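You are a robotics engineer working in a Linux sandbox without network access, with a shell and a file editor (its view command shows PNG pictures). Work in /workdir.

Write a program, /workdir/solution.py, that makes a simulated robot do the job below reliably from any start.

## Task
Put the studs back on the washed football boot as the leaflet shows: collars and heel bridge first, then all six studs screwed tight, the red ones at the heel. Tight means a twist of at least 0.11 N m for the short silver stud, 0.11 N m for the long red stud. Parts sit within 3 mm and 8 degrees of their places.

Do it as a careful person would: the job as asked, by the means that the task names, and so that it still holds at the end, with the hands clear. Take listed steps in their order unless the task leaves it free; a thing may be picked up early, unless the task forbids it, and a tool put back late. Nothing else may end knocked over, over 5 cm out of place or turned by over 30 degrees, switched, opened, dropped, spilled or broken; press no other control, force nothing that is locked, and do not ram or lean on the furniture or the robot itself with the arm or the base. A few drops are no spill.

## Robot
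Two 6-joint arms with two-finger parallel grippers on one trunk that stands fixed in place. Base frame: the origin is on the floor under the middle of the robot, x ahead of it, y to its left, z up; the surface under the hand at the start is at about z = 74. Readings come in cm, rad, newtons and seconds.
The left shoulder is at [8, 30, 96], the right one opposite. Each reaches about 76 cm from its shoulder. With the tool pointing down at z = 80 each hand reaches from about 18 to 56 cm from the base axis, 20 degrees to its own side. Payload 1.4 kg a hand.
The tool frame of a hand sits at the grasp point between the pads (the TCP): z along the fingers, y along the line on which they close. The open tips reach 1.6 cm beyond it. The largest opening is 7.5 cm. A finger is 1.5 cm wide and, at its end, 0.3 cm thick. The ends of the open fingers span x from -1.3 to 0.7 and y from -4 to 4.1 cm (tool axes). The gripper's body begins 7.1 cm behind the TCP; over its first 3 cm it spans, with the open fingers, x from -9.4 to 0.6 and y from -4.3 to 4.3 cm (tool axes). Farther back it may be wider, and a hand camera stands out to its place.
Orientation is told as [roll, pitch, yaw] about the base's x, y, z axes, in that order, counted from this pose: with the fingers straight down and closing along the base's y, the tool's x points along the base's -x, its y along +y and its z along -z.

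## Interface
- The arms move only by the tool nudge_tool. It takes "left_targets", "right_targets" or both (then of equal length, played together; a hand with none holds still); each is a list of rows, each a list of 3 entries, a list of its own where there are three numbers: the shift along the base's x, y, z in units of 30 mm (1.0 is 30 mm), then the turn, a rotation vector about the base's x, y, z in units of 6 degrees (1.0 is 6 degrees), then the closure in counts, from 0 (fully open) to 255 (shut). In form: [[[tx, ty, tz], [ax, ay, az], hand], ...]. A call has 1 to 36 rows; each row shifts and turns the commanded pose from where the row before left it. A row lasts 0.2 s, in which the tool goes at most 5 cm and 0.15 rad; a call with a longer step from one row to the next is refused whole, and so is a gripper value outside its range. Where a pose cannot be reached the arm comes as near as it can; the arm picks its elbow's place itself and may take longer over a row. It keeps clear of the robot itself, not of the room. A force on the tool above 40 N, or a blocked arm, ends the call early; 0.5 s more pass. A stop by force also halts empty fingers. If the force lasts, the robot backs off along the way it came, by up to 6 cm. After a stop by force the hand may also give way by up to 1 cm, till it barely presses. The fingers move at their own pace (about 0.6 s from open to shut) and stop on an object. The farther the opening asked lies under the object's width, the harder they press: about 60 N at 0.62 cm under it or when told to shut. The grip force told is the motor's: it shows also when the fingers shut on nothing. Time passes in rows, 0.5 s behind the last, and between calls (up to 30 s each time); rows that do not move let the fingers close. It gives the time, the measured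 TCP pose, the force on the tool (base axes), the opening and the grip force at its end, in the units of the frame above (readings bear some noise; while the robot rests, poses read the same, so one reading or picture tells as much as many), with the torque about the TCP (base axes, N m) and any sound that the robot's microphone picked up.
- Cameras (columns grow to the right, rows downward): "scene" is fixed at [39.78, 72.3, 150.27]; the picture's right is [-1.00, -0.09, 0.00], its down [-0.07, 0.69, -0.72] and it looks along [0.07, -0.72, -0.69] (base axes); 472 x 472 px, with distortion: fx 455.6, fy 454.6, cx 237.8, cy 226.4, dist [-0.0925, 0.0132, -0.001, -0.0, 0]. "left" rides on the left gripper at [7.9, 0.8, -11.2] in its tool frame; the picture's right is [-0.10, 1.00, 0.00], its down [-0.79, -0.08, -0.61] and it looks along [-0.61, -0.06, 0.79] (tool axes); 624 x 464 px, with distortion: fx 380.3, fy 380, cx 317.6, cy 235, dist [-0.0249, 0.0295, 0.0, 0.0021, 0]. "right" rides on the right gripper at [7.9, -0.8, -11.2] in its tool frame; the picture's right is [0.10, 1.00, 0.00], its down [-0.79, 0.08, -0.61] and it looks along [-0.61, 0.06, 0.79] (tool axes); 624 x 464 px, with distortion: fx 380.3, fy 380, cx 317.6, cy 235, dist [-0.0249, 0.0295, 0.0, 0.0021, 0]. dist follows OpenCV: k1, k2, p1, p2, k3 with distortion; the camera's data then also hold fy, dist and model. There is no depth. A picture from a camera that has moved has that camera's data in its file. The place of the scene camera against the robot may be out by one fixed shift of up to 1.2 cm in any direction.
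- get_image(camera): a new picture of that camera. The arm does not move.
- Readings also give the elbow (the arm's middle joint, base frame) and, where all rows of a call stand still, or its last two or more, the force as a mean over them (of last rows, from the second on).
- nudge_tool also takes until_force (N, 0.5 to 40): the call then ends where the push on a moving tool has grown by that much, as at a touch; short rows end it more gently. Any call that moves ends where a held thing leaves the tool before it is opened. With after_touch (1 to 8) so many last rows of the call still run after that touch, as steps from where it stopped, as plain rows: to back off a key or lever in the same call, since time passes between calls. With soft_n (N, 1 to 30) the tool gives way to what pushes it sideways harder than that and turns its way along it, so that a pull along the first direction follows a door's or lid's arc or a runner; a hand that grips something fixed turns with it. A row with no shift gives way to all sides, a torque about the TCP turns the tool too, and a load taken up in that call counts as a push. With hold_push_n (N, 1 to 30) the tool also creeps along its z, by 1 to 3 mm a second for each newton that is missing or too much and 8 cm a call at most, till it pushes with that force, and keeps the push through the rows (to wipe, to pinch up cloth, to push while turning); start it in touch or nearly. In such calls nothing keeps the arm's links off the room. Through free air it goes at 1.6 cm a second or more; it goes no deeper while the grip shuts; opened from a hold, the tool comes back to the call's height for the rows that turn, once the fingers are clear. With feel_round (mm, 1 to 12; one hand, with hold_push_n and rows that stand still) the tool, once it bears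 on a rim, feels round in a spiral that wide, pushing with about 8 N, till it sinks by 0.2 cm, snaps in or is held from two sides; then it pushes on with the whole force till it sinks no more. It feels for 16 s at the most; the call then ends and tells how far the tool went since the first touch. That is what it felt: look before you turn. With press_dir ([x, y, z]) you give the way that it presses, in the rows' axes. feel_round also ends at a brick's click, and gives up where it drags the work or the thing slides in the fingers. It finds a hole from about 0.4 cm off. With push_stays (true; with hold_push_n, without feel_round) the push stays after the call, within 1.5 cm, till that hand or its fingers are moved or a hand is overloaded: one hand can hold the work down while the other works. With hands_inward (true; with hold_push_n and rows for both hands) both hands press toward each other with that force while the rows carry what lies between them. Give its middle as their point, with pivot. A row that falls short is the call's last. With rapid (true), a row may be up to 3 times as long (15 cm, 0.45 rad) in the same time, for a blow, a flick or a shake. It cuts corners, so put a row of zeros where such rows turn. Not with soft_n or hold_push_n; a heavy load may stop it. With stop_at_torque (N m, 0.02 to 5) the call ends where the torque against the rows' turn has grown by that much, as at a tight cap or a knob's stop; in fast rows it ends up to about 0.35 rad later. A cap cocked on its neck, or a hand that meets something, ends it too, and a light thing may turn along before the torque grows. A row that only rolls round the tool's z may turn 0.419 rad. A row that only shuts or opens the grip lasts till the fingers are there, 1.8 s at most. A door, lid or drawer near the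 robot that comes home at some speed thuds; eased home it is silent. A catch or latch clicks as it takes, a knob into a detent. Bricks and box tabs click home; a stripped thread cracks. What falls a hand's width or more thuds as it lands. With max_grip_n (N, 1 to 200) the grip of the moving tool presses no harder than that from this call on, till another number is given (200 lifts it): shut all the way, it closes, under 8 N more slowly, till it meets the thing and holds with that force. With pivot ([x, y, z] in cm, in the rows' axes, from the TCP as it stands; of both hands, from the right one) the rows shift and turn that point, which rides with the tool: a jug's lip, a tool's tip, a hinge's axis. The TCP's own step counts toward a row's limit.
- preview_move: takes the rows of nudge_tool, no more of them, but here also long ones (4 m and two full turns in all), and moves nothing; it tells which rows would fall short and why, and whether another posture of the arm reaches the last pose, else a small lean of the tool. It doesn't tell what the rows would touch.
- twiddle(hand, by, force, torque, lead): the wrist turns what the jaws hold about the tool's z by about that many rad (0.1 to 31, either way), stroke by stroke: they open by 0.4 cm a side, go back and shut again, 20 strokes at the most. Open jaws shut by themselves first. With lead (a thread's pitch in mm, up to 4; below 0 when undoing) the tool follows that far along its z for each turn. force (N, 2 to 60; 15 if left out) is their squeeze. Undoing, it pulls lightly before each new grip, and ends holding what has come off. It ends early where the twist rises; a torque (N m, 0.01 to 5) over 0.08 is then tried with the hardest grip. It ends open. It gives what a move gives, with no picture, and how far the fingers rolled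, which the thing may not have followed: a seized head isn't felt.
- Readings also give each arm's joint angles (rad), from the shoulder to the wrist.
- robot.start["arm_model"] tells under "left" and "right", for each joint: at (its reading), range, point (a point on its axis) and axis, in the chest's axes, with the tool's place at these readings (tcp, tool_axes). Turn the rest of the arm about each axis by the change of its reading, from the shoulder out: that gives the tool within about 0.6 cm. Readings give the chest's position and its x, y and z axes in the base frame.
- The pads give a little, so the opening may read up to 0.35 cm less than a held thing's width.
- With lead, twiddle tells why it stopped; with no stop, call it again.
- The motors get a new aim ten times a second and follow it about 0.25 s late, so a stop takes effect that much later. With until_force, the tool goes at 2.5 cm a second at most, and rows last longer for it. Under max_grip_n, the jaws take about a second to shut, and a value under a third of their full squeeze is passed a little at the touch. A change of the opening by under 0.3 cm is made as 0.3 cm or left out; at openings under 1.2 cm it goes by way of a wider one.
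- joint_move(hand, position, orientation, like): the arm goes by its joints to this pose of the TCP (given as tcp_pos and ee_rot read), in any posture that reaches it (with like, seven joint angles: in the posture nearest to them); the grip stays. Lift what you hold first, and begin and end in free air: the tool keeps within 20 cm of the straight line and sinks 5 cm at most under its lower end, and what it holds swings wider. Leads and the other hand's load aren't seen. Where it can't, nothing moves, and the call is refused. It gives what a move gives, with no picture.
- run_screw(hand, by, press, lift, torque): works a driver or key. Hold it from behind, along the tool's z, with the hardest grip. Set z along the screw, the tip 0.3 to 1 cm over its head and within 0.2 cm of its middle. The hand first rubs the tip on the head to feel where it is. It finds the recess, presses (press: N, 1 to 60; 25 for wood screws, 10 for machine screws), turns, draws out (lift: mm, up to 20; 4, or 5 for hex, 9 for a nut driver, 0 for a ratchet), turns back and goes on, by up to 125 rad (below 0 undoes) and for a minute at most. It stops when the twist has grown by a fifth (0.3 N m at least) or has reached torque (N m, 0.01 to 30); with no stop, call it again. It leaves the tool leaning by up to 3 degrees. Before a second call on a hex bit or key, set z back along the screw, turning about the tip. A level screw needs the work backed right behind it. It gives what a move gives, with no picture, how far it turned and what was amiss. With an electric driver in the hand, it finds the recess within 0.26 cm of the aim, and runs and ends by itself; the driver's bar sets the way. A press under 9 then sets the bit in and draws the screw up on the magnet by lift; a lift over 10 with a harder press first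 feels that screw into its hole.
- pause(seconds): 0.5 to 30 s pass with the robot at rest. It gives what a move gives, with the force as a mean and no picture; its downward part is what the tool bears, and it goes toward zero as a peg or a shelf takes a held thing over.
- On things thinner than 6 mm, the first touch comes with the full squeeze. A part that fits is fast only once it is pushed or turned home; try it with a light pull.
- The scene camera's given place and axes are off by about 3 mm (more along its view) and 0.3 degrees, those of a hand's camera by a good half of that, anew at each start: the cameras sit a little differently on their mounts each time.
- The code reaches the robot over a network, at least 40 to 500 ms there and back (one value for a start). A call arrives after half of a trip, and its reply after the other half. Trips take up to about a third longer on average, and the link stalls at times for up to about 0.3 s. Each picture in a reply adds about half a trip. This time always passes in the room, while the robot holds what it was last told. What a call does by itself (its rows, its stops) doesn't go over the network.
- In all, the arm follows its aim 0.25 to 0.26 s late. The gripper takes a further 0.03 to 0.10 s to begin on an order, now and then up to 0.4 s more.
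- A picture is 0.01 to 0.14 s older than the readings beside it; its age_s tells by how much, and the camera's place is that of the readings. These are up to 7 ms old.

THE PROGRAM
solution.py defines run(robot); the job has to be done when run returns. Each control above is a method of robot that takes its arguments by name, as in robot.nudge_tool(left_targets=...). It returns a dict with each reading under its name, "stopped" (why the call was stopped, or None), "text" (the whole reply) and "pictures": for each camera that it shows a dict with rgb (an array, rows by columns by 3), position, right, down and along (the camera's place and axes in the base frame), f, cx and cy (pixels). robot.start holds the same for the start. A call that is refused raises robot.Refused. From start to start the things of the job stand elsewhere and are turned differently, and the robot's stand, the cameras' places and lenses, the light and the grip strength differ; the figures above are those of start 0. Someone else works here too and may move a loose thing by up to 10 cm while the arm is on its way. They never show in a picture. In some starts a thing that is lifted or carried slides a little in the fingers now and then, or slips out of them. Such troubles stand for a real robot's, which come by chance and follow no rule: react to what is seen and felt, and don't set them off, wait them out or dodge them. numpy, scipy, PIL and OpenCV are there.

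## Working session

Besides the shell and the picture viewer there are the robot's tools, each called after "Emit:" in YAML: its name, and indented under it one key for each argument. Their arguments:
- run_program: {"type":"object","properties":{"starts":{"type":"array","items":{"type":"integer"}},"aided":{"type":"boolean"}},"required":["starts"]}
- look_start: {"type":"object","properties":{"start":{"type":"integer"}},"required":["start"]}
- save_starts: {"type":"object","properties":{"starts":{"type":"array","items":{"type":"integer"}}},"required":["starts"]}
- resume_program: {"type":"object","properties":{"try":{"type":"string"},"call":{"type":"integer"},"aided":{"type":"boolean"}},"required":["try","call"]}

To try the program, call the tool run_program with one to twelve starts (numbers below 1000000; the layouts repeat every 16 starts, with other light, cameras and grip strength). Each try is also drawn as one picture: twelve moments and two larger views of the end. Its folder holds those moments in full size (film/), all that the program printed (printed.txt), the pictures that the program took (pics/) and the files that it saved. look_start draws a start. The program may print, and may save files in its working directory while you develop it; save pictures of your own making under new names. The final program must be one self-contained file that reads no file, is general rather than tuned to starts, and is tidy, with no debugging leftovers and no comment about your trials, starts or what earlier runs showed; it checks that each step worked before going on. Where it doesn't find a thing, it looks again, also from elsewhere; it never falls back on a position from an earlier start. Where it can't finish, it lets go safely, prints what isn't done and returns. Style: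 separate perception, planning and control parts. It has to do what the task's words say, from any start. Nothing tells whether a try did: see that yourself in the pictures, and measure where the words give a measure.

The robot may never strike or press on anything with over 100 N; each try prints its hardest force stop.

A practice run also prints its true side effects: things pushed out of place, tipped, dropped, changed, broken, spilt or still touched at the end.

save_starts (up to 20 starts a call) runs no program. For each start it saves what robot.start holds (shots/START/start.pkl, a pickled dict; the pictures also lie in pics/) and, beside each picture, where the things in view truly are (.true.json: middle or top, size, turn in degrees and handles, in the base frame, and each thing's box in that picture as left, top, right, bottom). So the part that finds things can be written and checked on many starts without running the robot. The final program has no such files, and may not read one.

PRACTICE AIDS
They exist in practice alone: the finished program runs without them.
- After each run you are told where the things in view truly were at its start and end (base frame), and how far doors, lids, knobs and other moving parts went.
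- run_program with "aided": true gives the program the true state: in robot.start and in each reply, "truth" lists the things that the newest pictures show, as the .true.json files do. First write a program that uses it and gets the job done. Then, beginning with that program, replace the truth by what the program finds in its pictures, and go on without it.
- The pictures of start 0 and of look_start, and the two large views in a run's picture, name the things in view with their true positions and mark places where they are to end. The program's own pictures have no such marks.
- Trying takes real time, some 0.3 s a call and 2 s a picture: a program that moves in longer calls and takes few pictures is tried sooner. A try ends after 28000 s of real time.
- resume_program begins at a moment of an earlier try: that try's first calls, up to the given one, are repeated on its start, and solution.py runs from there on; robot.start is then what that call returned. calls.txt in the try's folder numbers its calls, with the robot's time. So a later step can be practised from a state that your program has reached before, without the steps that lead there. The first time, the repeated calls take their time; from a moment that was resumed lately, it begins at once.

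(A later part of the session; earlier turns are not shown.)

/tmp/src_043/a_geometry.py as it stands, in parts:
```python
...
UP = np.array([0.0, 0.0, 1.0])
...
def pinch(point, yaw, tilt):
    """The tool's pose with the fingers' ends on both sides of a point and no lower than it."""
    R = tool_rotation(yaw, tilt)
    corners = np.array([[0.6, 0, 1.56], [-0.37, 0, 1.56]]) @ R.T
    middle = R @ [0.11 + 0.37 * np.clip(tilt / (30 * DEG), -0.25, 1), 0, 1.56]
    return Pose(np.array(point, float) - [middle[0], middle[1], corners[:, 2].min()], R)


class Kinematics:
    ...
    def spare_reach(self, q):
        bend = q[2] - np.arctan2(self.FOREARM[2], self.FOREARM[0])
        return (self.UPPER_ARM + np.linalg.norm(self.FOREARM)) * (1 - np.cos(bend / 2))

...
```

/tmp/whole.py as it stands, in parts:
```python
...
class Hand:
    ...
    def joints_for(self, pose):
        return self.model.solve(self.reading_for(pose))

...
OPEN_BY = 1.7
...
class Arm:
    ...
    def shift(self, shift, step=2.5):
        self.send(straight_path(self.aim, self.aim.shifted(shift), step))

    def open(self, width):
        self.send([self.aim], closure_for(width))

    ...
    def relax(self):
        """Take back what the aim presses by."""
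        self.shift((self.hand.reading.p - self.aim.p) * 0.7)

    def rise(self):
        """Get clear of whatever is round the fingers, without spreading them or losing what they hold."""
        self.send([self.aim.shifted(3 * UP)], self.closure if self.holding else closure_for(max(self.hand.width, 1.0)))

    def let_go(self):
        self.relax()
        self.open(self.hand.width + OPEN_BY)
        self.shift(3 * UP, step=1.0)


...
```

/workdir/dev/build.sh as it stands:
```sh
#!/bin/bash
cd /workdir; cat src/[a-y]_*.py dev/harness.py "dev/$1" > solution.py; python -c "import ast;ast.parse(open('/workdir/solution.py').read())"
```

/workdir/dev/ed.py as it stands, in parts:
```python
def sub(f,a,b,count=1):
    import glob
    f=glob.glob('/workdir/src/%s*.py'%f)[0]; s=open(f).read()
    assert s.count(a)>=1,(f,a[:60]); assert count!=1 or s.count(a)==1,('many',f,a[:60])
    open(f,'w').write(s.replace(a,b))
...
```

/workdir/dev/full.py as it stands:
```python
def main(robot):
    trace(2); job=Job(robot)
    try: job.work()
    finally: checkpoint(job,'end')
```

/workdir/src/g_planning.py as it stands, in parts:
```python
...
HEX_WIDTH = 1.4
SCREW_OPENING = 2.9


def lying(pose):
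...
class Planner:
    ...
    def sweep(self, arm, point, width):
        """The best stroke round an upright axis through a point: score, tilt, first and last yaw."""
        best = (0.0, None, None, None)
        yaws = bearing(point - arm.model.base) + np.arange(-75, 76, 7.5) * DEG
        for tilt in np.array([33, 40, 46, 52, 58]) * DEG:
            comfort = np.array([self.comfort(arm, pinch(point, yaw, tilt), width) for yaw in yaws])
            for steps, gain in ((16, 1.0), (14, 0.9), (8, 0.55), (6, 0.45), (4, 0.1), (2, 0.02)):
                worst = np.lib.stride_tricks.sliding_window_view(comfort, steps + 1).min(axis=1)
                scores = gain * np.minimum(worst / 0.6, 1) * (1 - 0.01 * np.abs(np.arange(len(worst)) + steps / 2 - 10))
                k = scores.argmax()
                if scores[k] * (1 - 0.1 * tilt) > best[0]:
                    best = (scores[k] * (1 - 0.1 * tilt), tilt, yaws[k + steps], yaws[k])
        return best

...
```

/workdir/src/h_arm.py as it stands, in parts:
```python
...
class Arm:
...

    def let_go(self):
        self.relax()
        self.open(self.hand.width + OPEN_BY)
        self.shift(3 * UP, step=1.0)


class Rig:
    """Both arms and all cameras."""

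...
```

```bash
cd /workdir/dev; cat ed.py; cat > /tmp/e.py <<'EOF'
from ed import *
sub('h', '''    def let_go(self):
        self.relax()
        self.open(self.hand.width + OPEN_BY)
        self.shift(3 * UP, step=1.0)
''', '''    def let_go(self):
        if self.holding:
            self.relax()
            self.open(self.hand.width + OPEN_BY)
            self.shift(3 * UP, step=1.0)
        else:
            self.rise()
''')
sub('g', '''            comfort = np.array([self.comfort(arm, pinch(point, yaw, tilt), width) for yaw in yaws])
''', '''            poses = [pinch(point, yaw, tilt) for yaw in yaws]
            spare = np.array([arm.model.spare_reach(arm.hand.joints_for(pose)) for pose in poses])
            comfort = np.minimum([self.comfort(arm, pose, width) for pose in poses], (spare - STEADY_REACH) / 1.8)
''')
sub('g', '''SCREW_OPENING = 2.9
''', '''SCREW_OPENING = 2.9
STEADY_REACH = 0.85                                  # with less reach to spare, a swinging arm rings
''')
EOF
PYTHONPATH=.:$PYTHONPATH python /tmp/e.py; cd ..; sed -n 1,60p src/a_geometry.py; cat src/b_models.py src/c_vision.py
```

```text
def sub(f,a,b,count=1):
    import glob
    f=glob.glob('/workdir/src/%s*.py'%f)[0]; s=open(f).read()
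    assert s.count(a)>=1,(f,a[:60]); assert count!=1 or s.count(a)==1,('many',f,a[:60])
    open(f,'w').write(s.replace(a,b))
def between(f,a,b,new):
    import glob
    f=glob.glob('/workdir/src/%s*.py'%f)[0]; s=open(f).read()
    i=s.index(a); j=s.index(b,i) if b else len(s)
    open(f,'w').write(s[:i]+new+s[j:])
import contextlib
import itertools
import re
from collections import Counter, namedtuple

import cv2
import numpy as np
from scipy import ndimage
from scipy.linalg import block_diag
from scipy.signal import find_peaks
from scipy.spatial import ConvexHull

# =============================================================================
# Geometry and kinematics (cm, rad)
# =============================================================================

UP = np.array([0.0, 0.0, 1.0])
DEG = np.pi / 180
SIDES = ("left", "right")
TOOL_DOWN = np.diag([-1.0, 1.0, -1.0])


def rot_x(a):
    c, s = np.cos(a), np.sin(a)
    return np.array([[1, 0, 0], [0, c, -s], [0, s, c]])


def rot_y(a):
    c, s = np.cos(a), np.sin(a)
    return np.array([[c, 0, s], [0, 1, 0], [-s, 0, c]])


def rot_z(a):
    c, s = np.cos(a), np.sin(a)
    return np.array([[c, -s, 0], [s, c, 0], [0, 0, 1]])


def rot_exp(vector):
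    return cv2.Rodrigues(np.asarray(vector, float))[0]


def rot_log(R):
    w = np.array([R[2, 1] - R[1, 2], R[0, 2] - R[2, 0], R[1, 0] - R[0, 1]]) / 2
    sine, cosine = np.linalg.norm(w), (np.trace(R) - 1) / 2
    if sine < 1e-6 and cosine < 0:
        return cv2.Rodrigues(R)[0].ravel()
    return w * np.arctan2(sine, cosine) / max(sine, 1e-12)


def wrap(angle, period=2 * np.pi):
    return (angle + period / 2) % period - period / 2


def heading(angle):
    return np.array([np.cos(angle), np.sin(angle), 0.0])


def bearing(vector):
    return np.arctan2(vector[1], vector[0])


# =============================================================================
# Shapes of the things and of the hand
# =============================================================================

TABLE_Z = 74.0
SEAT_HEIGHT = 15.3              # the pads on the sole, above the table
COLLAR_HEIGHT = 1.0
BLOCK_HEIGHT = 2.0
SHANK_LENGTH = 1.1
HEX_HEIGHT = 0.72
SOCKETS = np.array([[2.0, 0, 0], [-2.0, 0, 0], [2.9, -12.8, 0], [-3.3, -12.8, 0],
                    [2.5, -18.8, 0], [-1.9, -18.8, 0]])
KIT = {"collar": 4, "bridge": 1, "silver stud": 4, "red stud": 2}
BLOCK_HOLES = np.array([[x, y, BLOCK_HEIGHT] for x in (-4.5, 0, 4.5) for y in (2.3, -2.3)])
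FINGER_END = np.array([0.3, 0.0, 1.56])


def lathe(*profile, sides=32, at=(0, 0)):
    """Points of a body of revolution, from (radius, height) pairs."""
    angles = np.arange(sides) * 2 * np.pi / sides
    return np.vstack([np.c_[at[0] + r * np.cos(angles), at[1] + r * np.sin(angles), np.full(sides, z)]
                      for r, z in profile])


def box(xs, ys, zs):
    return np.array(list(itertools.product(xs, ys, zs)), float)


class Shape:
    """A union of convex pieces, with marks on its surface; hue names the colour by which it is told."""

    def __init__(self, hue, *pieces, marks=()):
        self.hue, self.pieces, self.marks = hue, pieces, marks
        self.faces = [np.unique(ConvexHull(piece).equations.round(4), axis=0) for piece in pieces]
        points = np.vstack(pieces)
        self.middle = (points.min(0) + points.max(0)) / 2
        self.radius = np.linalg.norm(points - self.middle, axis=1).max()

    def blocks(self, eye, points, grow, skip=None):
        """Which of the points are hidden from the eye (both in the shape's own frame)."""
        hidden = np.zeros(len(points), bool)
        for k, faces in enumerate(self.faces):
            start = faces[:, :3] @ eye + faces[:, 3] - grow
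            slope = (points - eye) @ faces[:, :3].T
            t = -start / np.where(np.abs(slope) < 1e-9, 1e-9, slope)
            enter = np.where(slope < 0, t, 0).max(axis=1)
            leave = np.where(slope >= 0, t, 1).min(axis=1)
            hidden |= (enter < leave) if skip is None else (enter < leave) & (skip != k)
        return hidden

    def distance(self, points):
        """A lower bound on each point's distance from the shape."""
        return np.min([(points @ f[:, :3].T + f[:, 3]).max(axis=1) for f in self.faces], axis=0)


FINGER_TIP = np.vstack([box((-0.37, 0.6), (0, 0.29), (1.56,)), box((-1.4, 0.6), (0, 0.52), (0.5,))])
FINGER_BLADE = np.vstack([box((-1.4, 0.6), (0, 0.6), (0.6,)), box((-4.2, 0.6), (0, 1.7), (-2.5,)),
                          box((-8.5, 0.6), (0, 2.6), (-5.6, -6.8))])
FINGERS = [(sign, Shape(hue, piece * [1, sign, 1]))
           for hue, piece in (("dark", FINGER_TIP), (None, FINGER_BLADE)) for sign in (1, -1)]
PALM = Shape(None, box((-9.4, 0.6), (-5.0, 5.0), (-5.5, -10.0)))


def gripper_parts(width):
    return [(shape, Pose([0, sign * width / 2, 0])) for sign, shape in FINGERS] + [(PALM, Pose())]


def hand_spheres(width):
    """Spheres (x, y, z, radius) in tool axes that fill fingers, palm, wrist and camera."""
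    finger = np.array([[0.1, 0.15, 1.0, 0.3], [-0.4, 0.3, -0.3, 0.7], [-0.5, 0.8, -2.5, 1.0], [-3.0, 0.8, -2.6, 1.0],
                       [-0.7, 1.3, -5.6, 1.3], [-4.0, 1.3, -5.6, 1.3], [-7.2, 1.3, -6.0, 1.3], [-8.7, 0.6, -6.3, 0.7],
                       [-8.7, 2.1, -6.3, 0.7]]) + [0, width / 2, 0, 0]
    body = [[x, y, -8.5, 2.0] for x in (-7.4, -4.4, -1.4) for y in (-2.8, 2.8)] + [[-4.4, 0, -12.5, 3.2]]
    body += [[-8.5, y, -7.6, 1.0] for y in (-3.7, -1.3, 1.3, 3.7)]
    camera = [[2.0, 0, -12.5, 0.8], [5.0, 0, -12.5, 0.8], [8.5, 0.8, -12.0, 1.4], [8.5, -0.8, -12.0, 1.4]]
    return np.vstack([finger, finger * [1, -1, 1, 1], body, camera])


def slab(low, high, *discs):
    return np.vstack([lathe((r, low), (r, high), sides=12, at=(x, y)) for x, y, r in discs])


BOSS = Shape("brass", lathe((0.46, 0.4), (0.36, 0.5)))
COLLAR = Shape("yellow", lathe((1.01, 0), (1.06, 0.06), (1.06, 0.8), (0.83, COLLAR_HEIGHT)))
RING = Shape("white", lathe((1.02, 0), (1.06, 0.05), (1.06, 0.8), (0.87, COLLAR_HEIGHT)),
             marks=[lathe(circle) for circle in ((1.06, 0.8), (0.87, COLLAR_HEIGHT), (0.43, COLLAR_HEIGHT))])
BAR = Shape(None, box((-1, 1), (-0.6, 0.6), (0, 0.85)))
RED_HEAD = Shape("red", lathe((0.75, 0), (0.75, HEX_HEIGHT), (0.45, 1.65), (0.35, 1.7), sides=16))
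SILVER_HEAD = Shape(None, lathe((0.7, 0), (0.7, HEX_HEIGHT), (0.3, 1.2), sides=16))
SHANK = lathe((0.23, 0), (0.23, 0.08 - SHANK_LENGTH), (0.17, 0.02 - SHANK_LENGTH), sides=12)
SILVER_CAP = lathe((0.7, HEX_HEIGHT), (0.55, 1.04), (0.25, 1.26), sides=12)
RED_CAP = lathe((0.63, HEX_HEIGHT), (0.45, 1.65), (0.35, 1.7), sides=12)
WHOLE_SILVER_STUD = Shape("white", SHANK, lathe((0.74, 0), (0.74, HEX_HEIGHT), sides=16), SILVER_CAP, marks=[lathe((0.74, 0))])
STUD_FACETS = {kind: [ConvexHull(piece) for piece in (SHANK, lathe((0.76, 0), (0.76, HEX_HEIGHT), sides=6), cap)]
               for kind, cap in (("silver stud", SILVER_CAP), ("red stud", RED_CAP))}
HEX_MIDDLE = HEX_HEIGHT / 2 * UP
BLOCK = Shape("wood", slab(0, BLOCK_HEIGHT, *[(x, y, 0.4) for x in (-6.1, 6.1) for y in (-3.8, 3.8)]))
BOOT = Shape(None,
             np.vstack([slab(-2.2, -0.3, (0, 0.3, 3.9), (-0.2, -13, 5.0), (0.3, -19.7, 4.2)),
                        slab(-8.6, -8.5, (0, 0.4, 3.4), (0, -5, 3.0)), slab(-5.1, -5, (0, -19, 2.8))]),
             box((-5.5, 5.5), (3.2, -21.4), (-SEAT_HEIGHT, 1.2 - SEAT_HEIGHT)),
             lathe((3.0, -14.3), (1.5, -8), sides=8, at=(0, -2)), lathe((1.3, -14.3), (1.3, -4), sides=8, at=(0, -18.7)))
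BOOT_MIDDLE = np.array([0.0, -9.5, 0.0])
LEAFLET = Shape(None, np.array([[x, y, z] for x, z in ((0, 0), (15.3, 26.5), (19.3, 0)) for y in (-21.0, 21.0)]))
PAGE_SHADES = np.array([[int(shade) for shade in row] for row in """
    878777788777788788899  878777788778888878899  799997898568998789978  868999999999999999999
    722348979999989998999  733336555699879866679  865346444477555655557  899986444477455555556
    888887666788655666568  689858779999988788889  899887333557999999999  888888322323575555469
    887788323323653222227  865567433333874334459  754446876434889999999  765556777777778888888
    """.split()], float).ravel()
PAGE_POINTS = np.array([[15.3 * up, y, 26.5 * up] for up in np.arange(15.5, 0, -1) / 16 for y in range(20, -21, -2)])
PLATFORM = Shape(None, box((-12, 17), (-42, 42), (83, 87.5)), box((-12, -2), (-5, 5), (87, 150)),
                 *[lathe((6.6, 87), (6.6, 101), sides=12, at=arm.base) for arm in ARMS.values()])
SHAPES = {"collar": [(COLLAR, Pose())], "silver stud": [(SILVER_HEAD, Pose())], "red stud": [(RED_HEAD, Pose())],
          "bridge": [(RING, Pose([2, 0, 0])), (RING, Pose([-2, 0, 0])), (BAR, Pose())]}
HELD_SHAPES = {**SHAPES, "silver stud": [(WHOLE_SILVER_STUD, Pose())]}


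def resting(kind, place, yaw):
    """The pose of a part that rests on the table; a stud lies on its side with its head toward the yaw."""
    ground = Pose([*place[:2], TABLE_Z], rot_z(yaw))
    return ground @ Pose([-HEX_HEIGHT / 2, 0, 0.67], rot_y(np.pi / 2)) if kind in STUD_FACETS else ground

# =============================================================================
# Perception: pictures
# =============================================================================

class Picture:
    """One picture with its lens, and colour maps made from it on demand."""

    def __init__(self, data):
        self.focal = np.array([data["f"], data.get("fy", data["f"])], float)
        self.centre = np.array([data["cx"], data["cy"]], float)
        self.dist = np.array(data.get("dist", np.zeros(5)), float)
        u, _, v = np.linalg.svd(np.array([data["right"], data["down"], data["along"]], float).T)
        self.told = Pose(data["position"], u @ v)
        rgb = np.asarray(data["rgb"], np.float32)[..., :3]
        self.size = np.array(rgb.shape[1::-1])
        grey = rgb.mean(axis=2)
        mid = (grey > 45) & (grey < 215)
        cast = np.median(rgb[mid] / grey[mid, None], axis=0) if mid.any() else np.ones(3, np.float32)
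        self.rgb = cv2.GaussianBlur(rgb / cast, (0, 0), 0.6)
        self.grey = self.rgb.mean(axis=2)
        self.maps = {}

    def project(self, camera, points):
        """Pixels of world points; those behind or far beside the camera land far outside."""
        q = camera.local(np.atleast_2d(points))
        xy = q[:, :2] / np.maximum(q[:, 2:], 1e-3)
        xy[q[:, 2] < 0.5] = 9.0
        x, y = np.clip(xy, -1.5, 1.5).T
        k1, k2, p1, p2, k3 = self.dist
        rr = np.minimum(x * x + y * y, 2.0)
        gain = 1 + rr * (k1 + rr * (k2 + rr * k3))
        bent = xy * gain[:, None] + np.c_[2 * p1 * x * y + p2 * (rr + 2 * x * x),
                                          p1 * (rr + 2 * y * y) + 2 * p2 * x * y]
        return bent * self.focal + self.centre

    def pixel_rate(self, camera, points):
        """Change of each point's pixel with its world position (n x 2 x 3)."""
        here = self.project(camera, points)
        return np.stack([(self.project(camera, points + step) - here) / 1e-3
                         for step in 1e-3 * np.eye(3)], axis=2)

    def rays(self, camera, pixels):
        lens = np.array([[self.focal[0], 0, self.centre[0]], [0, self.focal[1], self.centre[1]], [0, 0, 1]])
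        xy = cv2.undistortPoints(np.array(pixels, float).reshape(-1, 1, 2), lens, self.dist).reshape(-1, 2)
        rays = np.c_[xy, np.ones(len(xy))] @ camera.R.T
        return rays / np.linalg.norm(rays, axis=1, keepdims=True)

    def on_level(self, camera, pixels, z):
        rays = self.rays(camera, pixels)
        return camera.p + rays * ((z - camera.p[2]) / np.minimum(rays[:, 2:], -1e-3))

    def contains(self, pixels, border=4):
        return np.all((pixels >= border) & (pixels < self.size - border), axis=1)

    def colour(self, hue):
        """Two maps of a hue: one that drops by about 1 across its outline, one linear in light."""
        if hue not in self.maps:
            r, g, b = np.moveaxis(self.rgb, 2, 0)
            if hue == "yellow":
                maps = np.clip(((g - b) / (g + 20) - 0.06) / 0.14, 0, 1), g - b
            elif hue == "brass":
                maps = np.log(np.maximum(r - b, 0) + 25) / 0.8, r - 0.9 * b
            elif hue == "red":
                maps = np.clip(((r - g) / (r + 20) - 0.3) / 0.2, 0, 1), r - 1.3 * g
            elif hue == "wood":
                maps = np.clip(((r - b) / (r + 20) - 0.12) / 0.18, 0, 1), r - b
            elif hue == "white":
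                maps = np.log(self.grey + 20) / 0.2, self.grey
            else:
                maps = -np.log(self.grey + 20) / 0.3, -self.grey
            self.maps[hue] = maps
        return self.maps[hue]


def sample(image, pixels):
    flat = np.asarray(pixels, float).reshape(-1, 2)
    values = ndimage.map_coordinates(image, flat.T[::-1], order=1, mode="nearest")
    return values.reshape(np.shape(pixels)[:-1])


def peak(scores):
    """The place of a map's highest score, counted from the map's middle, and that score."""
    v, u = np.unravel_index(scores.argmax(), scores.shape)
    return np.array([u, v], float) - len(scores) // 2, float(scores[v, u])


class Outline:
    """Points along the visible silhouette and marks of a shape, with their pixels and outward normals."""

    def __init__(self, picture, camera, shape, pose, covers=()):
        points, normals, owners = [np.zeros((0, 3))], [np.zeros((0, 2))], [np.zeros(0)]
        for k, piece in enumerate((*shape.pieces, *shape.marks)):
            if camera.local(pose.apply(piece))[:, 2].min() < 1.5:
                continue
            pixels = picture.project(camera, pose.apply(piece))
            ring = cv2.convexHull(pixels.astype(np.float32), returnPoints=False).ravel()
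            after = np.roll(ring, -1)
            edges = pixels[after] - pixels[ring]
            lengths = np.linalg.norm(edges, axis=1) + 1e-9
            ends = np.cumsum(lengths)
            n = int(np.clip(ends[-1] / 2.5, 12, 32 + ends[-1] / 40))
            along = (np.arange(n) + 0.5) / n * ends[-1]
            i = np.searchsorted(ends, along)
            part = 1 - (ends[i] - along) / lengths[i]
            points.append(piece[ring[i]] + part[:, None] * (piece[after[i]] - piece[ring[i]]))
            normals.append(edges[i, ::-1] * [1, -1] / lengths[i, None])
            owners.append(np.full(n, k))
        self.points, self.normals, owners = np.vstack(points), np.vstack(normals), np.concatenate(owners)
        eye = pose.local(camera.p)
        self.keep(~np.where(owners < len(shape.pieces), shape.blocks(eye, eye + 1.5 * (self.points - eye), 0.04, owners),
                            shape.blocks(eye, self.points, -0.03)))
        self.whole = max(len(self.points), 1)
        world = pose.apply(self.points)
        seen = picture.contains(picture.project(camera, world), 6)
        for cover, place in covers:
            seen &= ~cover.blocks(place.local(camera.p), place.local(world), 0.05)
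        self.keep(seen)
        self.pixels = picture.project(camera, pose.apply(self.points))

    def keep(self, chosen):
        self.points, self.normals = self.points[chosen], self.normals[chosen]
        if hasattr(self, "pixels"):
            self.pixels = self.pixels[chosen]

    def matches(self, picture, hue, reach):
        """How many of the points lie on an edge of the hue, for each shift in the picture up to reach."""
        pad = reach + 4
        share = np.pad(picture.colour(hue)[0], pad, mode="edge")
        total = np.zeros((2 * reach + 1,) * 2, np.float32)
        for pixel, normal in zip(self.pixels, self.normals):
            (u, v), (a, b) = (np.rint(pixel + side * normal).astype(int) + pad - reach for side in (-1.5, 2.5))
            drop = share[v:v + len(total), u:u + len(total)] - share[b:b + len(total), a:a + len(total)]
            total += np.clip(np.abs(drop) if hue == "white" else drop, -0.5, 1)
        return cv2.GaussianBlur(total, (0, 0), 1.0)

    def edges(self, picture, hue, reach):
        """How far out along each normal the true edge lies, and which edges are clear."""
        steps = np.arange(-reach - 3, reach + 3.01, 0.5)
        aside = self.normals[:, ::-1] * [1, -1]
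        lines = self.pixels[:, None] + steps[:, None] * self.normals[:, None]
        share, strength = (np.mean([sample(image, lines + k * aside[:, None]) for k in (-1, 0, 1)], axis=0)
                           for image in picture.colour(hue))
        drop = ndimage.correlate1d(share, [0.25] * 4 + [0] + [-0.25] * 4, axis=1)
        sense = np.sign(drop) if hue == "white" else np.ones_like(drop)      # white may be lighter or darker
        drop = np.minimum(drop * sense, 1.0)
        rough = np.argmax(np.where(np.abs(steps) <= reach, drop - 0.03 * np.abs(steps), -9), axis=1)
        fall = -np.gradient(strength, axis=1) * np.take_along_axis(sense, rough[:, None], axis=1)
        near = np.abs(steps - steps[rough, None] + 0.25) <= 2.3
        fall = np.maximum(fall, 0) * near
        fall = np.maximum(fall - 0.5 * fall.max(axis=1, keepdims=True), 0) + 1e-9 * near
        return fall @ steps / fall.sum(axis=1), drop[np.arange(len(rough)), rough] > 0.35
```

```bash
cd /workdir; cat src/d_belief.py src/e_finding.py
```

```text
# =============================================================================
# Perception: one Kalman filter over the arms' errors and the places of things
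# =============================================================================

Match = namedtuple("Match", "weight target rate shift")
MATCH_NOISE = np.eye(2) * 1.5**2


def carried(rate, lever):
    """Rate of a frame's twist, taken about a point that lies at lever from its origin."""
    return np.vstack([rate[:3] + np.cross(rate[3:].T, lever).T, rate[3:]])


class Belief:
    """Mean and covariance of all unknowns; each hand, camera and thing owns a slot in them."""

    def __init__(self):
        self.mean, self.cov = np.zeros(0), np.zeros((0, 0))

    @property
    def state(self):
        return self.mean.copy(), self.cov.copy()

    def restore(self, state):
        self.mean, self.cov = state

    def new_slot(self, spread):
        first, count = len(self.mean), len(spread)
        self.mean, self.cov = np.pad(self.mean, (0, count)), np.pad(self.cov, (0, count))
        slot = slice(first, first + count)
        self.loosen(slot, spread)
        return slot

    def rate(self, slot, columns):
        rate = np.zeros((len(columns), len(self.mean)))
        rate[:, slot] = columns
        return rate

    def loosen(self, slot, spread, *directions):
        rows = np.vstack([np.diag(spread), *directions])
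        self.cov[slot, slot] += rows.T @ rows

    def fade(self, slot, kept):
        self.mean[slot] *= kept
        self.cov[slot] *= kept
        self.cov[:, slot] *= kept

    def derive(self, slot, rate):
        """Restart a slot at zero, as uncertain as the given function of all unknowns."""
        change = np.eye(len(self.mean))
        change[slot] = rate
        self.mean[slot] = 0
        self.cov = change @ self.cov @ change.T

    def correct(self, rate, miss, noise, prior=None):
        """Take in measurements that miss their prediction; with prior, as a step of an iteration."""
        mean, cov = prior or (self.mean, self.cov)
        gain = np.linalg.solve(rate @ cov @ rate.T + noise, rate @ cov).T
        self.mean = mean + gain @ (miss + rate @ (self.mean - mean))
        cov = cov - gain @ rate @ cov
        self.cov = (cov + cov.T) / 2


class Hand:
    """Where a tool truly is: its reading, the arm's smooth error, the swing joint's play, and a drift."""

    DRIFT = np.array([0.06] * 3 + [0.004] * 3)
    PLAY = 0.0028

    def __init__(self, belief, side):
        self.belief, self.side, self.model = belief, side, ARMS[side]
        self.errors = belief.new_slot(np.ones(22))
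        self.drift = belief.new_slot(self.DRIFT)
        self.reading = self.q = self.basis = self.force = self.torque = None
        self.width = self.grip_force = self.slack = 0.0

    def read(self, reply):
        roll, pitch, yaw = reply[self.side + "_ee_rot"]
        self.move_to(Pose(reply[self.side + "_tcp_pos"], rot_z(yaw) @ rot_y(pitch) @ rot_x(roll) @ TOOL_DOWN))
        self.width, self.grip_force = reply[self.side + "_gripper_width"], reply[self.side + "_grip_force"]
        self.force, self.torque = (np.array(reply[self.side + key], float) for key in ("_force", "_torque"))

    def move_to(self, reading):
        q = self.model.solve(reading)
        if self.reading is not None:
            step = self.reading.twist_to(reading)
            moved = np.linalg.norm(step[:3]) + 10 * np.linalg.norm(step[3:])
            kept = np.exp(-(moved + 3 * min(moved, 0.4)) / 10)
            self.belief.fade(self.drift, kept)
            self.belief.loosen(self.drift, self.DRIFT * np.sqrt(1 - kept**2))
            self.slack = np.clip(self.slack - (q[0] - self.q[0]), -self.PLAY, self.PLAY)
        self.reading, self.q, self.basis = reading, q, self.model.error_basis(q)

    @property
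    def pose(self):
        twist = self.basis @ self.belief.mean[self.errors] + self.belief.mean[self.drift]
        return self.reading.twisted(twist).turned(rot_z(self.slack), self.model.base)

    def rate(self):
        return self.belief.rate(self.errors, self.basis) + self.belief.rate(self.drift, np.eye(6))

    def reading_for(self, pose):
        """What the motors will read when the tool truly is at the pose, the play aside."""
        reading = pose
        for _ in range(3):
            error = self.model.error_basis(self.model.solve(reading)) @ self.belief.mean[self.errors]
            reading = pose.twisted(-error - self.belief.mean[self.drift])
        return reading

    def joints_for(self, pose):
        return self.model.solve(self.reading_for(pose))

    def pose_at(self, q):
        return self.model.forward(q).twisted(self.model.error_basis(q) @ self.belief.mean[self.errors])

    def body(self, q, spheres):
        """The arm's spheres at these joint readings, after those that are given in tool axes."""
        return np.vstack([np.c_[self.pose_at(q).apply(spheres[:, :3]), spheres[:, 3]], self.model.links(q)])


class Thing:
    """A rigid body or camera that stands in the room or rides on a holder; parts are (shape, place) pairs."""

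    def __init__(self, belief, pose, spread, parts=(), holder=None):
        self.belief, self.nominal, self.parts, self.holder = belief, pose, parts, holder
        self.slot = belief.new_slot(spread)

    @property
    def local(self):
        return self.nominal.twisted(self.belief.mean[self.slot])

    @property
    def pose(self):
        return self.holder.pose @ self.local if self.holder else self.local

    def rate(self):
        if not self.holder:
            return self.belief.rate(self.slot, np.eye(6))
        base = self.holder.pose
        return (self.belief.rate(self.slot, np.kron(np.eye(2), base.R))
                + carried(self.holder.rate(), base.R @ self.local.p))

    def hand_to(self, holder):
        """From now on it rides on the holder, or stands in the room if that is None."""
        pose, rate = self.pose, self.rate()
        if holder:
            base = holder.pose
            rate = np.kron(np.eye(2), base.R.T) @ (rate - carried(holder.rate(), pose.p - base.p))
            pose = base.inverse() @ pose
        self.belief.derive(self.slot, rate)
        self.nominal, self.holder = pose, holder

    def put(self, pose, spread, holder=None):
        """Forget what was known and assume the pose, given in the holder's frame."""
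        self.belief.fade(self.slot, 0.0)
        self.belief.loosen(self.slot, spread)
        self.nominal, self.holder = pose, holder

    def solids(self):
        pose = self.pose
        return [(shape, pose @ place) for shape, place in self.parts]


class View:
    """A picture from a known camera; fits the outlines of things to it and so corrects the belief."""

    def __init__(self, picture, camera, room, grippers, spheres):
        self.picture, self.camera, self.room, self.belief = picture, camera, room, camera.belief
        self.grippers, self.spheres = grippers, spheres

    def free(self, covers):
        """A mask of the pixels that show neither the robot nor any of these things."""
        picture, camera = self.picture, self.camera.pose
        free = np.ones(picture.grey.shape, np.uint8)
        for shape, pose in [solid for thing in (*self.grippers, *covers) if thing for solid in thing.solids()]:
            for piece in shape.pieces:
                points = pose.apply(piece)
                points = points[camera.local(points)[:, 2] > 0.6]
                if len(points) > 2:
                    cv2.fillConvexPoly(free, cv2.convexHull(np.int32(np.rint(picture.project(camera, points)))), 0)
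        for *centre, radius in self.spheres:
            depth = camera.local(centre)[2]
            if depth > 2 * radius:
                pixel = np.rint(picture.project(camera, centre)[0])
                cv2.circle(free, (int(pixel[0]), int(pixel[1])), int(picture.focal[0] * (radius + 1.5) / depth), 0, -1)
        return cv2.erode(free, np.ones((7, 7), np.uint8), borderValue=0)

    def outline(self, thing, part):
        shape, place = part
        covers = [solid for other in (*self.grippers, *self.room.things())
                  for solid, own in zip(other.solids(), other.parts) if (other, own) != (thing, part)]
        outline = Outline(self.picture, self.camera.pose, shape, thing.pose @ place, covers)
        return outline if len(outline.points) >= np.clip(0.3 * outline.whole, 8, 13) else None

    def pixel_rate(self, thing, points):
        """Change of the pixels of a thing's world points with all unknowns (n x 2 x unknowns)."""
        camera = self.camera.pose
        rate = carried(thing.rate(), camera.p - thing.pose.p) - self.camera.rate()
        slope = self.picture.pixel_rate(camera, points)
        return np.concatenate([slope, np.cross((points - camera.p)[:, None], slope)], axis=2) @ rate

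    def tie(self, thing, points, pixels, noise=2.0):
        """Correct the belief so that points of a thing fall on these pixels."""
        prior = self.belief.state
        for _ in range(3):
            world = thing.pose.apply(points)
            miss = (pixels - self.picture.project(self.camera.pose, world)).ravel()
            self.belief.correct(np.vstack(self.pixel_rate(thing, world)), miss, np.eye(len(miss)) * noise**2, prior)

    def candidates(self, targets):
        """The likeliest match of each target that shows within its uncertainty, the best first."""
        matches = []
        for thing, part in targets:
            outline = self.outline(thing, part)
            if outline:
                rate = self.pixel_rate(thing, (thing.pose @ part[1]).apply([part[0].middle]))[0]
                doubt = rate @ self.belief.cov @ rate.T + MATCH_NOISE
                reach = int(min(3.5 * np.sqrt(doubt.max()), 45))
                shifts = np.mgrid[-reach:reach + 1, -reach:reach + 1][::-1]
                oddness = np.einsum("ivu,ij,jvu->vu", shifts, np.linalg.inv(doubt), shifts)
                shift, score = peak(outline.matches(self.picture, part[0].hue, reach) / len(outline.points) - 0.012 * oddness)
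                if score > 0.37:
                    matches.append(Match(score * min(len(outline.points), 24), (thing, part), rate, shift))
        return sorted(matches, key=lambda match: -match.weight)

    def lock_on(self, targets):
        """Match one target after another, from the first match that explains most; gives those that were found."""
        prior, firsts = self.belief.state, self.candidates(targets)
        best = ([], prior)
        for k in range(min(len(firsts), 4)):
            self.belief.restore(prior)
            found, pending = [], firsts[k:] + firsts[:k]
            while pending:
                found.append(pending[0])
                self.belief.correct(pending[0].rate, pending[0].shift, MATCH_NOISE)
                pending = self.candidates([match.target for match in pending[1:]])
            best = max(best, (found, self.belief.state), key=lambda chain: sum(match.weight for match in chain[0]))
            if len(found) == len(firsts):
                break
        self.belief.restore(best[1])
        return [match.target for match in best[0]]

    def edge_terms(self, thing, part, reach):
        outline = self.outline(thing, part)
        if not outline:
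            return None
        miss, clear = outline.edges(self.picture, part[0].hue, reach)
        if clear.sum() < 6:
            return None
        points, normals, miss = outline.points[clear], outline.normals[clear], miss[clear]
        rate = np.einsum("ni,nij->nj", normals, self.pixel_rate(thing, (thing.pose @ part[1]).apply(points)))
        noise = np.diag(0.4**2 * (1 + (miss / (0.3 * reach))**2)) + 0.3**2 + 0.2**2 * normals @ normals.T
        return rate, miss, noise, np.sum(np.abs(miss) < 1.2) / len(clear)

    def agreement(self, thing):
        """The share of a thing's visible outline that lies where it is believed to."""
        terms = [self.edge_terms(thing, part, 4) for part in thing.parts if part[0].hue]
        return max(term[3] if term else 0.0 for term in terms)

    def fit(self, *things):
        """Gives, for each thing, the shares of its parts' visible outlines that fit."""
        prior = self.belief.state
        found = self.lock_on([(thing, part) for thing in things for part in thing.parts if part[0].hue])
        for reach, least in ((4, 0), (3, 0), (2, 0.25), (2, 0.35)):
            terms = [(thing, *term) for thing, part in found for term in [self.edge_terms(thing, part, reach)]
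                     if term and term[3] >= least]
            if not terms:
                self.belief.restore(prior)
                break
            _, rates, misses, noises, _ = zip(*terms)
            self.belief.correct(np.vstack(rates), np.concatenate(misses), block_diag(*noises), prior)
        return {thing: [term[4] for term in terms if term[0] is thing] for thing in things}

    def fit_widely(self, things, slot, *spreads):
        """Fit with more doubt about one slot; the result is kept, and True given, only where an outline fits well."""
        prior = self.belief.state
        self.belief.loosen(slot, *spreads)
        good = any(share > 0.65 for shares in self.fit(*things).values() for share in shares)
        if not good:
            self.belief.restore(prior)
        return good

# =============================================================================
# Perception: finding things
# =============================================================================

Patch = namedtuple("Patch", "middle bearing length width window own surround whole")
Sighting = namedtuple("Sighting", "kind place bearing")
Cue = namedtuple("Cue", "kind lengths widths brightness whole alone")
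CUES = {"yellow": Cue("collar", (1.6, 2.8), (0.8, 2.8), -9, 0.7, 0.35),
        "red": Cue("red stud", (1.2, 3.2), (0.9, 2.4), -9, 0.7, 0.7),
        "white": Cue("bridge", (5.0, 7.2), (1.5, 3.0), 0.45, 0.8, 0.6),
        "light and shade": Cue("silver stud", (1.1, 3.4), (0.5, 2.6), 0.3, 0.97, 0.7),
        "glint": Cue("silver stud", (0.5, 1.4), (0.3, 1.5), 0.35, 0.8, 0.4)}


class TopView:
    """A view redrawn from straight above on one level; clear marks the cells that nothing known hides."""

    def __init__(self, view, centre, half, scale, covers):
        self.scale, self.corner = scale, np.array(centre, float) - [half, half, 0]
        picture, camera, count = view.picture, view.camera.pose, int(2 * half)
        cells = (np.stack(np.meshgrid(np.arange(count), np.arange(count)), axis=-1) + 0.5) * scale - 0.5
        pixels = picture.project(camera, self.place(cells.reshape(-1, 2))).reshape(count, count, 2)
        pixels = cv2.resize(pixels.astype(np.float32), None, fx=scale, fy=scale)
        self.eye = camera.p
        self.clear = cv2.remap(view.free(covers), pixels, None, cv2.INTER_NEAREST) > 0
        self.rgb = cv2.remap(picture.rgb, pixels, None, cv2.INTER_LINEAR)
        self.grey = self.rgb.mean(axis=2)

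    def place(self, cells):
        cells = np.atleast_2d(cells)
        return self.corner + np.c_[(cells + 0.5) / self.scale, np.zeros(len(cells))]

    def cell(self, points):
        return (np.asarray(points)[..., :2] - self.corner[:2]) * self.scale - 0.5

    def blurred(self, image, sigma):
        return cv2.GaussianBlur(np.float32(image), (0, 0), sigma * self.scale)

    def typical(self, image, span):
        return cv2.medianBlur(np.clip(image, 0, 255).astype(np.uint8), int(span * self.scale) | 1).astype(np.float32)


def find_sockets(view):
    """The boot's pose, with the numbers and pixels of the brass sockets that show; None where it doesn't."""
    top = TopView(view, [45, 0, TABLE_Z + SEAT_HEIGHT + BOSS.middle[2]], 64, 5, ())
    red, green, blue = np.moveaxis(top.rgb, 2, 0)
    warmth = np.clip(red - blue - 5, 0, 60) * (top.clear & (red > green) & (green > blue))
    glint = top.blurred(warmth, 0.35) - top.blurred(warmth, 1.0)
    dark = top.typical(top.grey, 3.5) < 0.8 * np.median(view.picture.grey[view.picture.grey > 70])
    rows, columns = np.nonzero((glint == ndimage.maximum_filter(glint, 9)) & (glint > 2) & dark & top.clear)
    order = np.argsort(-glint[rows, columns])[:24]
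    places = top.place(np.c_[columns, rows][order])
    spots, pattern = places[:, 0] + 1j * places[:, 1], SOCKETS[:, 0] + 1j * SOCKETS[:, 1]
    sole = box(np.linspace(-2, 2, 5), np.linspace(-20, 1, 22), (0,))
    plain = np.float32(top.clear & (top.grey < 1.4 * top.typical(top.grey, 3.5) + 5) & dark)
    best, result = 0.0, None
    for (i, j), (a, b) in itertools.product(itertools.permutations(range(len(spots)), 2),
                                            ((0, 5), (1, 4), (0, 3), (1, 2), (2, 5), (3, 4))):
        turn = (spots[j] - spots[i]) / (pattern[b] - pattern[a])
        if not 0.82 < abs(turn) < 1.22:
            continue
        origin = spots[i] - turn * pattern[a]
        gaps = np.abs(origin + turn * pattern[:, None] - spots)
        seen = gaps.min(axis=1) < 0.8
        score = np.sum(1.2 - gaps.min(axis=1)[seen])
        if seen.sum() >= 4 and score > best:
            pose = Pose([origin.real, origin.imag, TABLE_Z + SEAT_HEIGHT], rot_z(np.angle(turn)))
            cells = top.cell(Pose(pose.p, abs(turn) * pose.R).apply(sole))
            if sample(plain, cells).mean() > 0.9 * max(sample(np.float32(top.clear), cells).mean(), 0.4):
                pixels = view.picture.project(view.camera.pose, places[gaps.argmin(axis=1)[seen]])
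                best, result = score, (pose, np.flatnonzero(seen), pixels)
    return result


def find_leaflet(view, near, covers):
    """The pose of the leaflet that stands behind a point, told by its print, and a score up to 1."""
    picture, camera, free = view.picture, view.camera.pose, view.free(covers)
    blur = 0.7 * picture.focal[0] / (np.linalg.norm(camera.p - near) + 20)
    light = cv2.GaussianBlur(picture.grey * free, (0, 0), blur) / (cv2.GaussianBlur(np.float32(free), (0, 0), blur) + 1e-3)

    def poses(guesses):
        return [Pose([*near[:2], TABLE_Z], rot_z(yaw)) @ Pose([behind, aside, 0]) for yaw, behind, aside in guesses]

    def scores(guesses):
        pixels = picture.project(camera, np.vstack([pose.apply(PAGE_POINTS) for pose in poses(guesses)]))
        u, v = np.rint(np.clip(pixels, 0, picture.size - 1)).astype(int).T.reshape(2, len(guesses), -1)
        seen = free[v, u].astype(float)
        count = seen.sum(axis=1, keepdims=True) + 1e-6
        a, b = ((x - np.sum(x * seen, axis=1, keepdims=True) / count) * seen for x in (light[v, u], PAGE_SHADES))
        likeness = np.sum(a * b, axis=1) / np.sqrt(np.sum(a * a, axis=1) * np.sum(b * b, axis=1) + 1e-6)
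        return likeness * np.minimum(count[:, 0] / 170, 1)

    step = np.array([5 * DEG, 2.0, 2.0])
    guesses = box(bearing(near) + step[0] * np.arange(-9, 10), np.arange(6, 31, 2), np.arange(-24, 25, 2))
    for _ in range(4):
        step = step / 2
        best = guesses[np.argsort(-scores(guesses))[:4]]
        guesses = (best[:, None] + box(*[(-1, 0, 1)] * 3) * step).reshape(-1, 3)
    return poses(best)[0], scores(best)[0]


def closed(mask, size):
    return cv2.morphologyEx(np.uint8(mask), cv2.MORPH_CLOSE, np.ones((size, size), np.uint8))


def patches(top, mask, least):
    """Connected patches of a mask: middle, bearing, length, width and the patch's own cells and surround."""
    count, labels, stats, _ = cv2.connectedComponentsWithStats(np.uint8(mask))
    pad = int(1.5 * top.scale)
    for k in range(1, count):
        left, up, wide, high, area = stats[k]
        if area >= least * top.scale**2 and max(wide, high) < 25 * top.scale:
            window = np.s_[max(up - pad, 0):up + high + pad, max(left - pad, 0):left + wide + pad]
            own = ndimage.binary_fill_holes(labels[window] == k)
            rows, columns = np.nonzero(own)
            points = top.place(np.c_[columns + window[1].start, rows + window[0].start])
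            spreads, axes = np.linalg.eigh(np.cov(points[:, :2].T))
            width, length = np.ptp(points[:, :2] @ axes, axis=0) + 1 / top.scale
            away = ndimage.distance_transform_edt(~own) / top.scale
            yield Patch(points.mean(axis=0), bearing(axes[:, 1]), length, width, window, own,
                        (away > 0.6) & (away < 1.4), top.clear[window][away < 0.4].mean())


def find_block(view, near, reach, covers):
    """The pose of the wooden block, where most of it shows."""
    top = TopView(view, [*near[:2], TABLE_Z + BLOCK_HEIGHT * 0.6], reach + 8, 4, covers)
    red, green, blue = np.moveaxis(top.rgb, 2, 0)
    wood = closed(top.clear & (red - blue > 0.25 * (red + 20)) & (red > 1.1 * green), 7)
    best = None
    for patch in patches(top, wood, 70):
        _, (a, b), angle = cv2.minAreaRect(cv2.findNonZero(np.uint8(patch.own)))
        length, width = max(a, b) / top.scale, min(a, b) / top.scale
        if 11.5 < length < 17.5 and 7.2 < width < 12 and level_gap(patch.middle, near) < reach:
            best = Pose([*patch.middle[:2], TABLE_Z], rot_z(angle * DEG + (a < b) * np.pi / 2))
    return best


def stud_at(view, free, hole):
    """What stands in a hole of the block: a kind of stud or "nothing"; None where the view doesn't tell."""
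    pixels = view.picture.project(view.camera.pose, hole + lathe((0.25, 0.7), (0.25, 0.9), (0.1, 1.0), sides=6))
    if sample(free, pixels).min() < 1:
        return None
    red, wood = (sample(view.picture.colour(hue)[0], pixels).mean() for hue in ("red", "wood"))
    return "red stud" if red > 0.5 else "nothing" if wood > 0.8 else "silver stud"


def find_parts(view, near, reach, covers):
    """Sightings (kind, place, bearing) of the small parts that lie on the table."""
    top = TopView(view, [*near[:2], TABLE_Z + 0.6], reach + 6, 6, covers)
    if not top.clear.any():
        return []
    red, green, blue = np.moveaxis(top.rgb, 2, 0)
    table = np.median(top.grey[top.clear])
    around = (top.blurred(top.grey * top.clear, 2) + 1e-3 * table) / (top.blurred(top.clear, 2) + 1e-3)
    ground = top.typical(np.where(top.clear, top.grey, around), 7)
    contrast = np.log((top.grey + 10) / (ground + 10)) * top.clear
    colourful = np.ptp(top.rgb, axis=2) > 0.25 * (top.grey + 20)
    bare = top.clear & ~colourful & (np.abs(contrast) < 0.15) & (np.abs(np.log((ground + 1) / table)) < 0.6)
    masks = {"yellow": top.clear & (green - blue > 0.3 * (green + 20)) & (green > 0.72 * red),
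             "red": top.clear & (red - green > 0.4 * (red + 20)),
             "white": closed((contrast > 0.17) & ~colourful, 5),
             "light and shade": closed((np.abs(contrast) > 0.17) & ~colourful, 5),
             "glint": closed((contrast > 0.2) & ~colourful, 5)}
    sightings = []
    for name, cue in CUES.items():
        for patch in patches(top, masks[name], 0.6 * cue.lengths[0] * cue.widths[0]):
            smear = 1.2 * level_gap(patch.middle, top.eye) / (top.eye[2] - TABLE_Z)
            fits = (cue.lengths[0] < patch.length < cue.lengths[1] + smear and cue.widths[0] < patch.width < cue.widths[1] + smear / 2
                    and contrast[patch.window][patch.own].max() > cue.brightness)
            alone = bare[patch.window][patch.surround].sum() / max(top.clear[patch.window][patch.surround].sum(), 1)
            new = all(level_gap(patch.middle, other.place) > (3.2 if other.kind == "bridge" else 1.8) for other in sightings)
            if fits and new and patch.whole > cue.whole and alone > cue.alone and level_gap(patch.middle, near) < reach and smear < 2.6:
                sightings.append(Sighting(cue.kind, patch.middle * [1, 1, 0] + TABLE_Z * UP, patch.bearing))
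    return sightings


def draw_stud(view, kind, pose, corner, size):
    """A stud with each facet in a shade of its own, as the view would show it on a square of pixels."""
    image, camera = np.zeros((size, size), np.float32), view.camera.pose
    eye, light = pose.local(camera.p), (0.7 * UP + 0.5 * camera.R[:, 0]) @ pose.R
    for k in (0, 1, 2) if eye[2] > 0 else (2, 1, 0):
        hull = STUD_FACETS[kind][k]
        corners = np.int32(np.rint(8 * (view.picture.project(camera, pose.apply(hull.points)) - corner)))
        front = hull.equations @ [*eye, 1] > 0
        shades = (2.5, 1, 1)[k] + (0.3, 0.8, 0.3)[k] * hull.equations[:, :3] @ light
        for triangle, shade in zip(hull.simplices[front], shades[front]):
            cv2.fillConvexPoly(image, corners[triangle], shade, shift=3)
    return image


def edge_directions(image, sigma, faint):
    """Two channels that tell how the edges run, whichever of their sides is the lighter one."""
    down, right = np.gradient(cv2.GaussianBlur(image, (0, 0), sigma))
    slope = sigma * (right + 1j * down)
    doubled = slope**2 / (np.abs(slope)**2 + faint**2)
    return np.dstack([doubled.real, doubled.imag]).astype(np.float32)


def match_stud(view, kind, place, yaws):
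    """A stud that lies near a place: its likeness up to 1, the yaw of its head, and the pixel of its hexagon."""
    picture, camera = view.picture, view.camera.pose
    scale = picture.focal[0] / np.linalg.norm(place - camera.p)
    pixel, half, reach = np.rint(picture.project(camera, place)), int(1.8 * scale), int(1.2 * scale)
    sigma = max(0.04 * scale, 0.7)
    light, free = (cv2.getRectSubPix(np.float32(image), (2 * (half + reach) + 1,) * 2, tuple(pixel[0])) for image in
                   (np.log(picture.grey + 20) + (kind == "red stud") * picture.colour("red")[0], view.free([])))
    window = edge_directions(light, sigma, 0.03) * free[..., None]
    trials = []
    for yaw, roll in itertools.product(yaws, np.arange(0, 60, 15) * DEG):
        drawn = draw_stud(view, kind, resting(kind, place, yaw) @ Pose(R=rot_z(roll)), pixel - half, 2 * half + 1)
        shift, score = peak(cv2.matchTemplate(window, edge_directions(drawn, sigma, 0.05), cv2.TM_CCORR_NORMED))
        trials.append((score, yaw, picture.project(camera, place) + shift))
    return max(trials, key=lambda trial: trial[0])
```

```bash
cd /workdir; dev/build.sh full.py; cp -r src /tmp/src_044
```

```text
(no output)
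```

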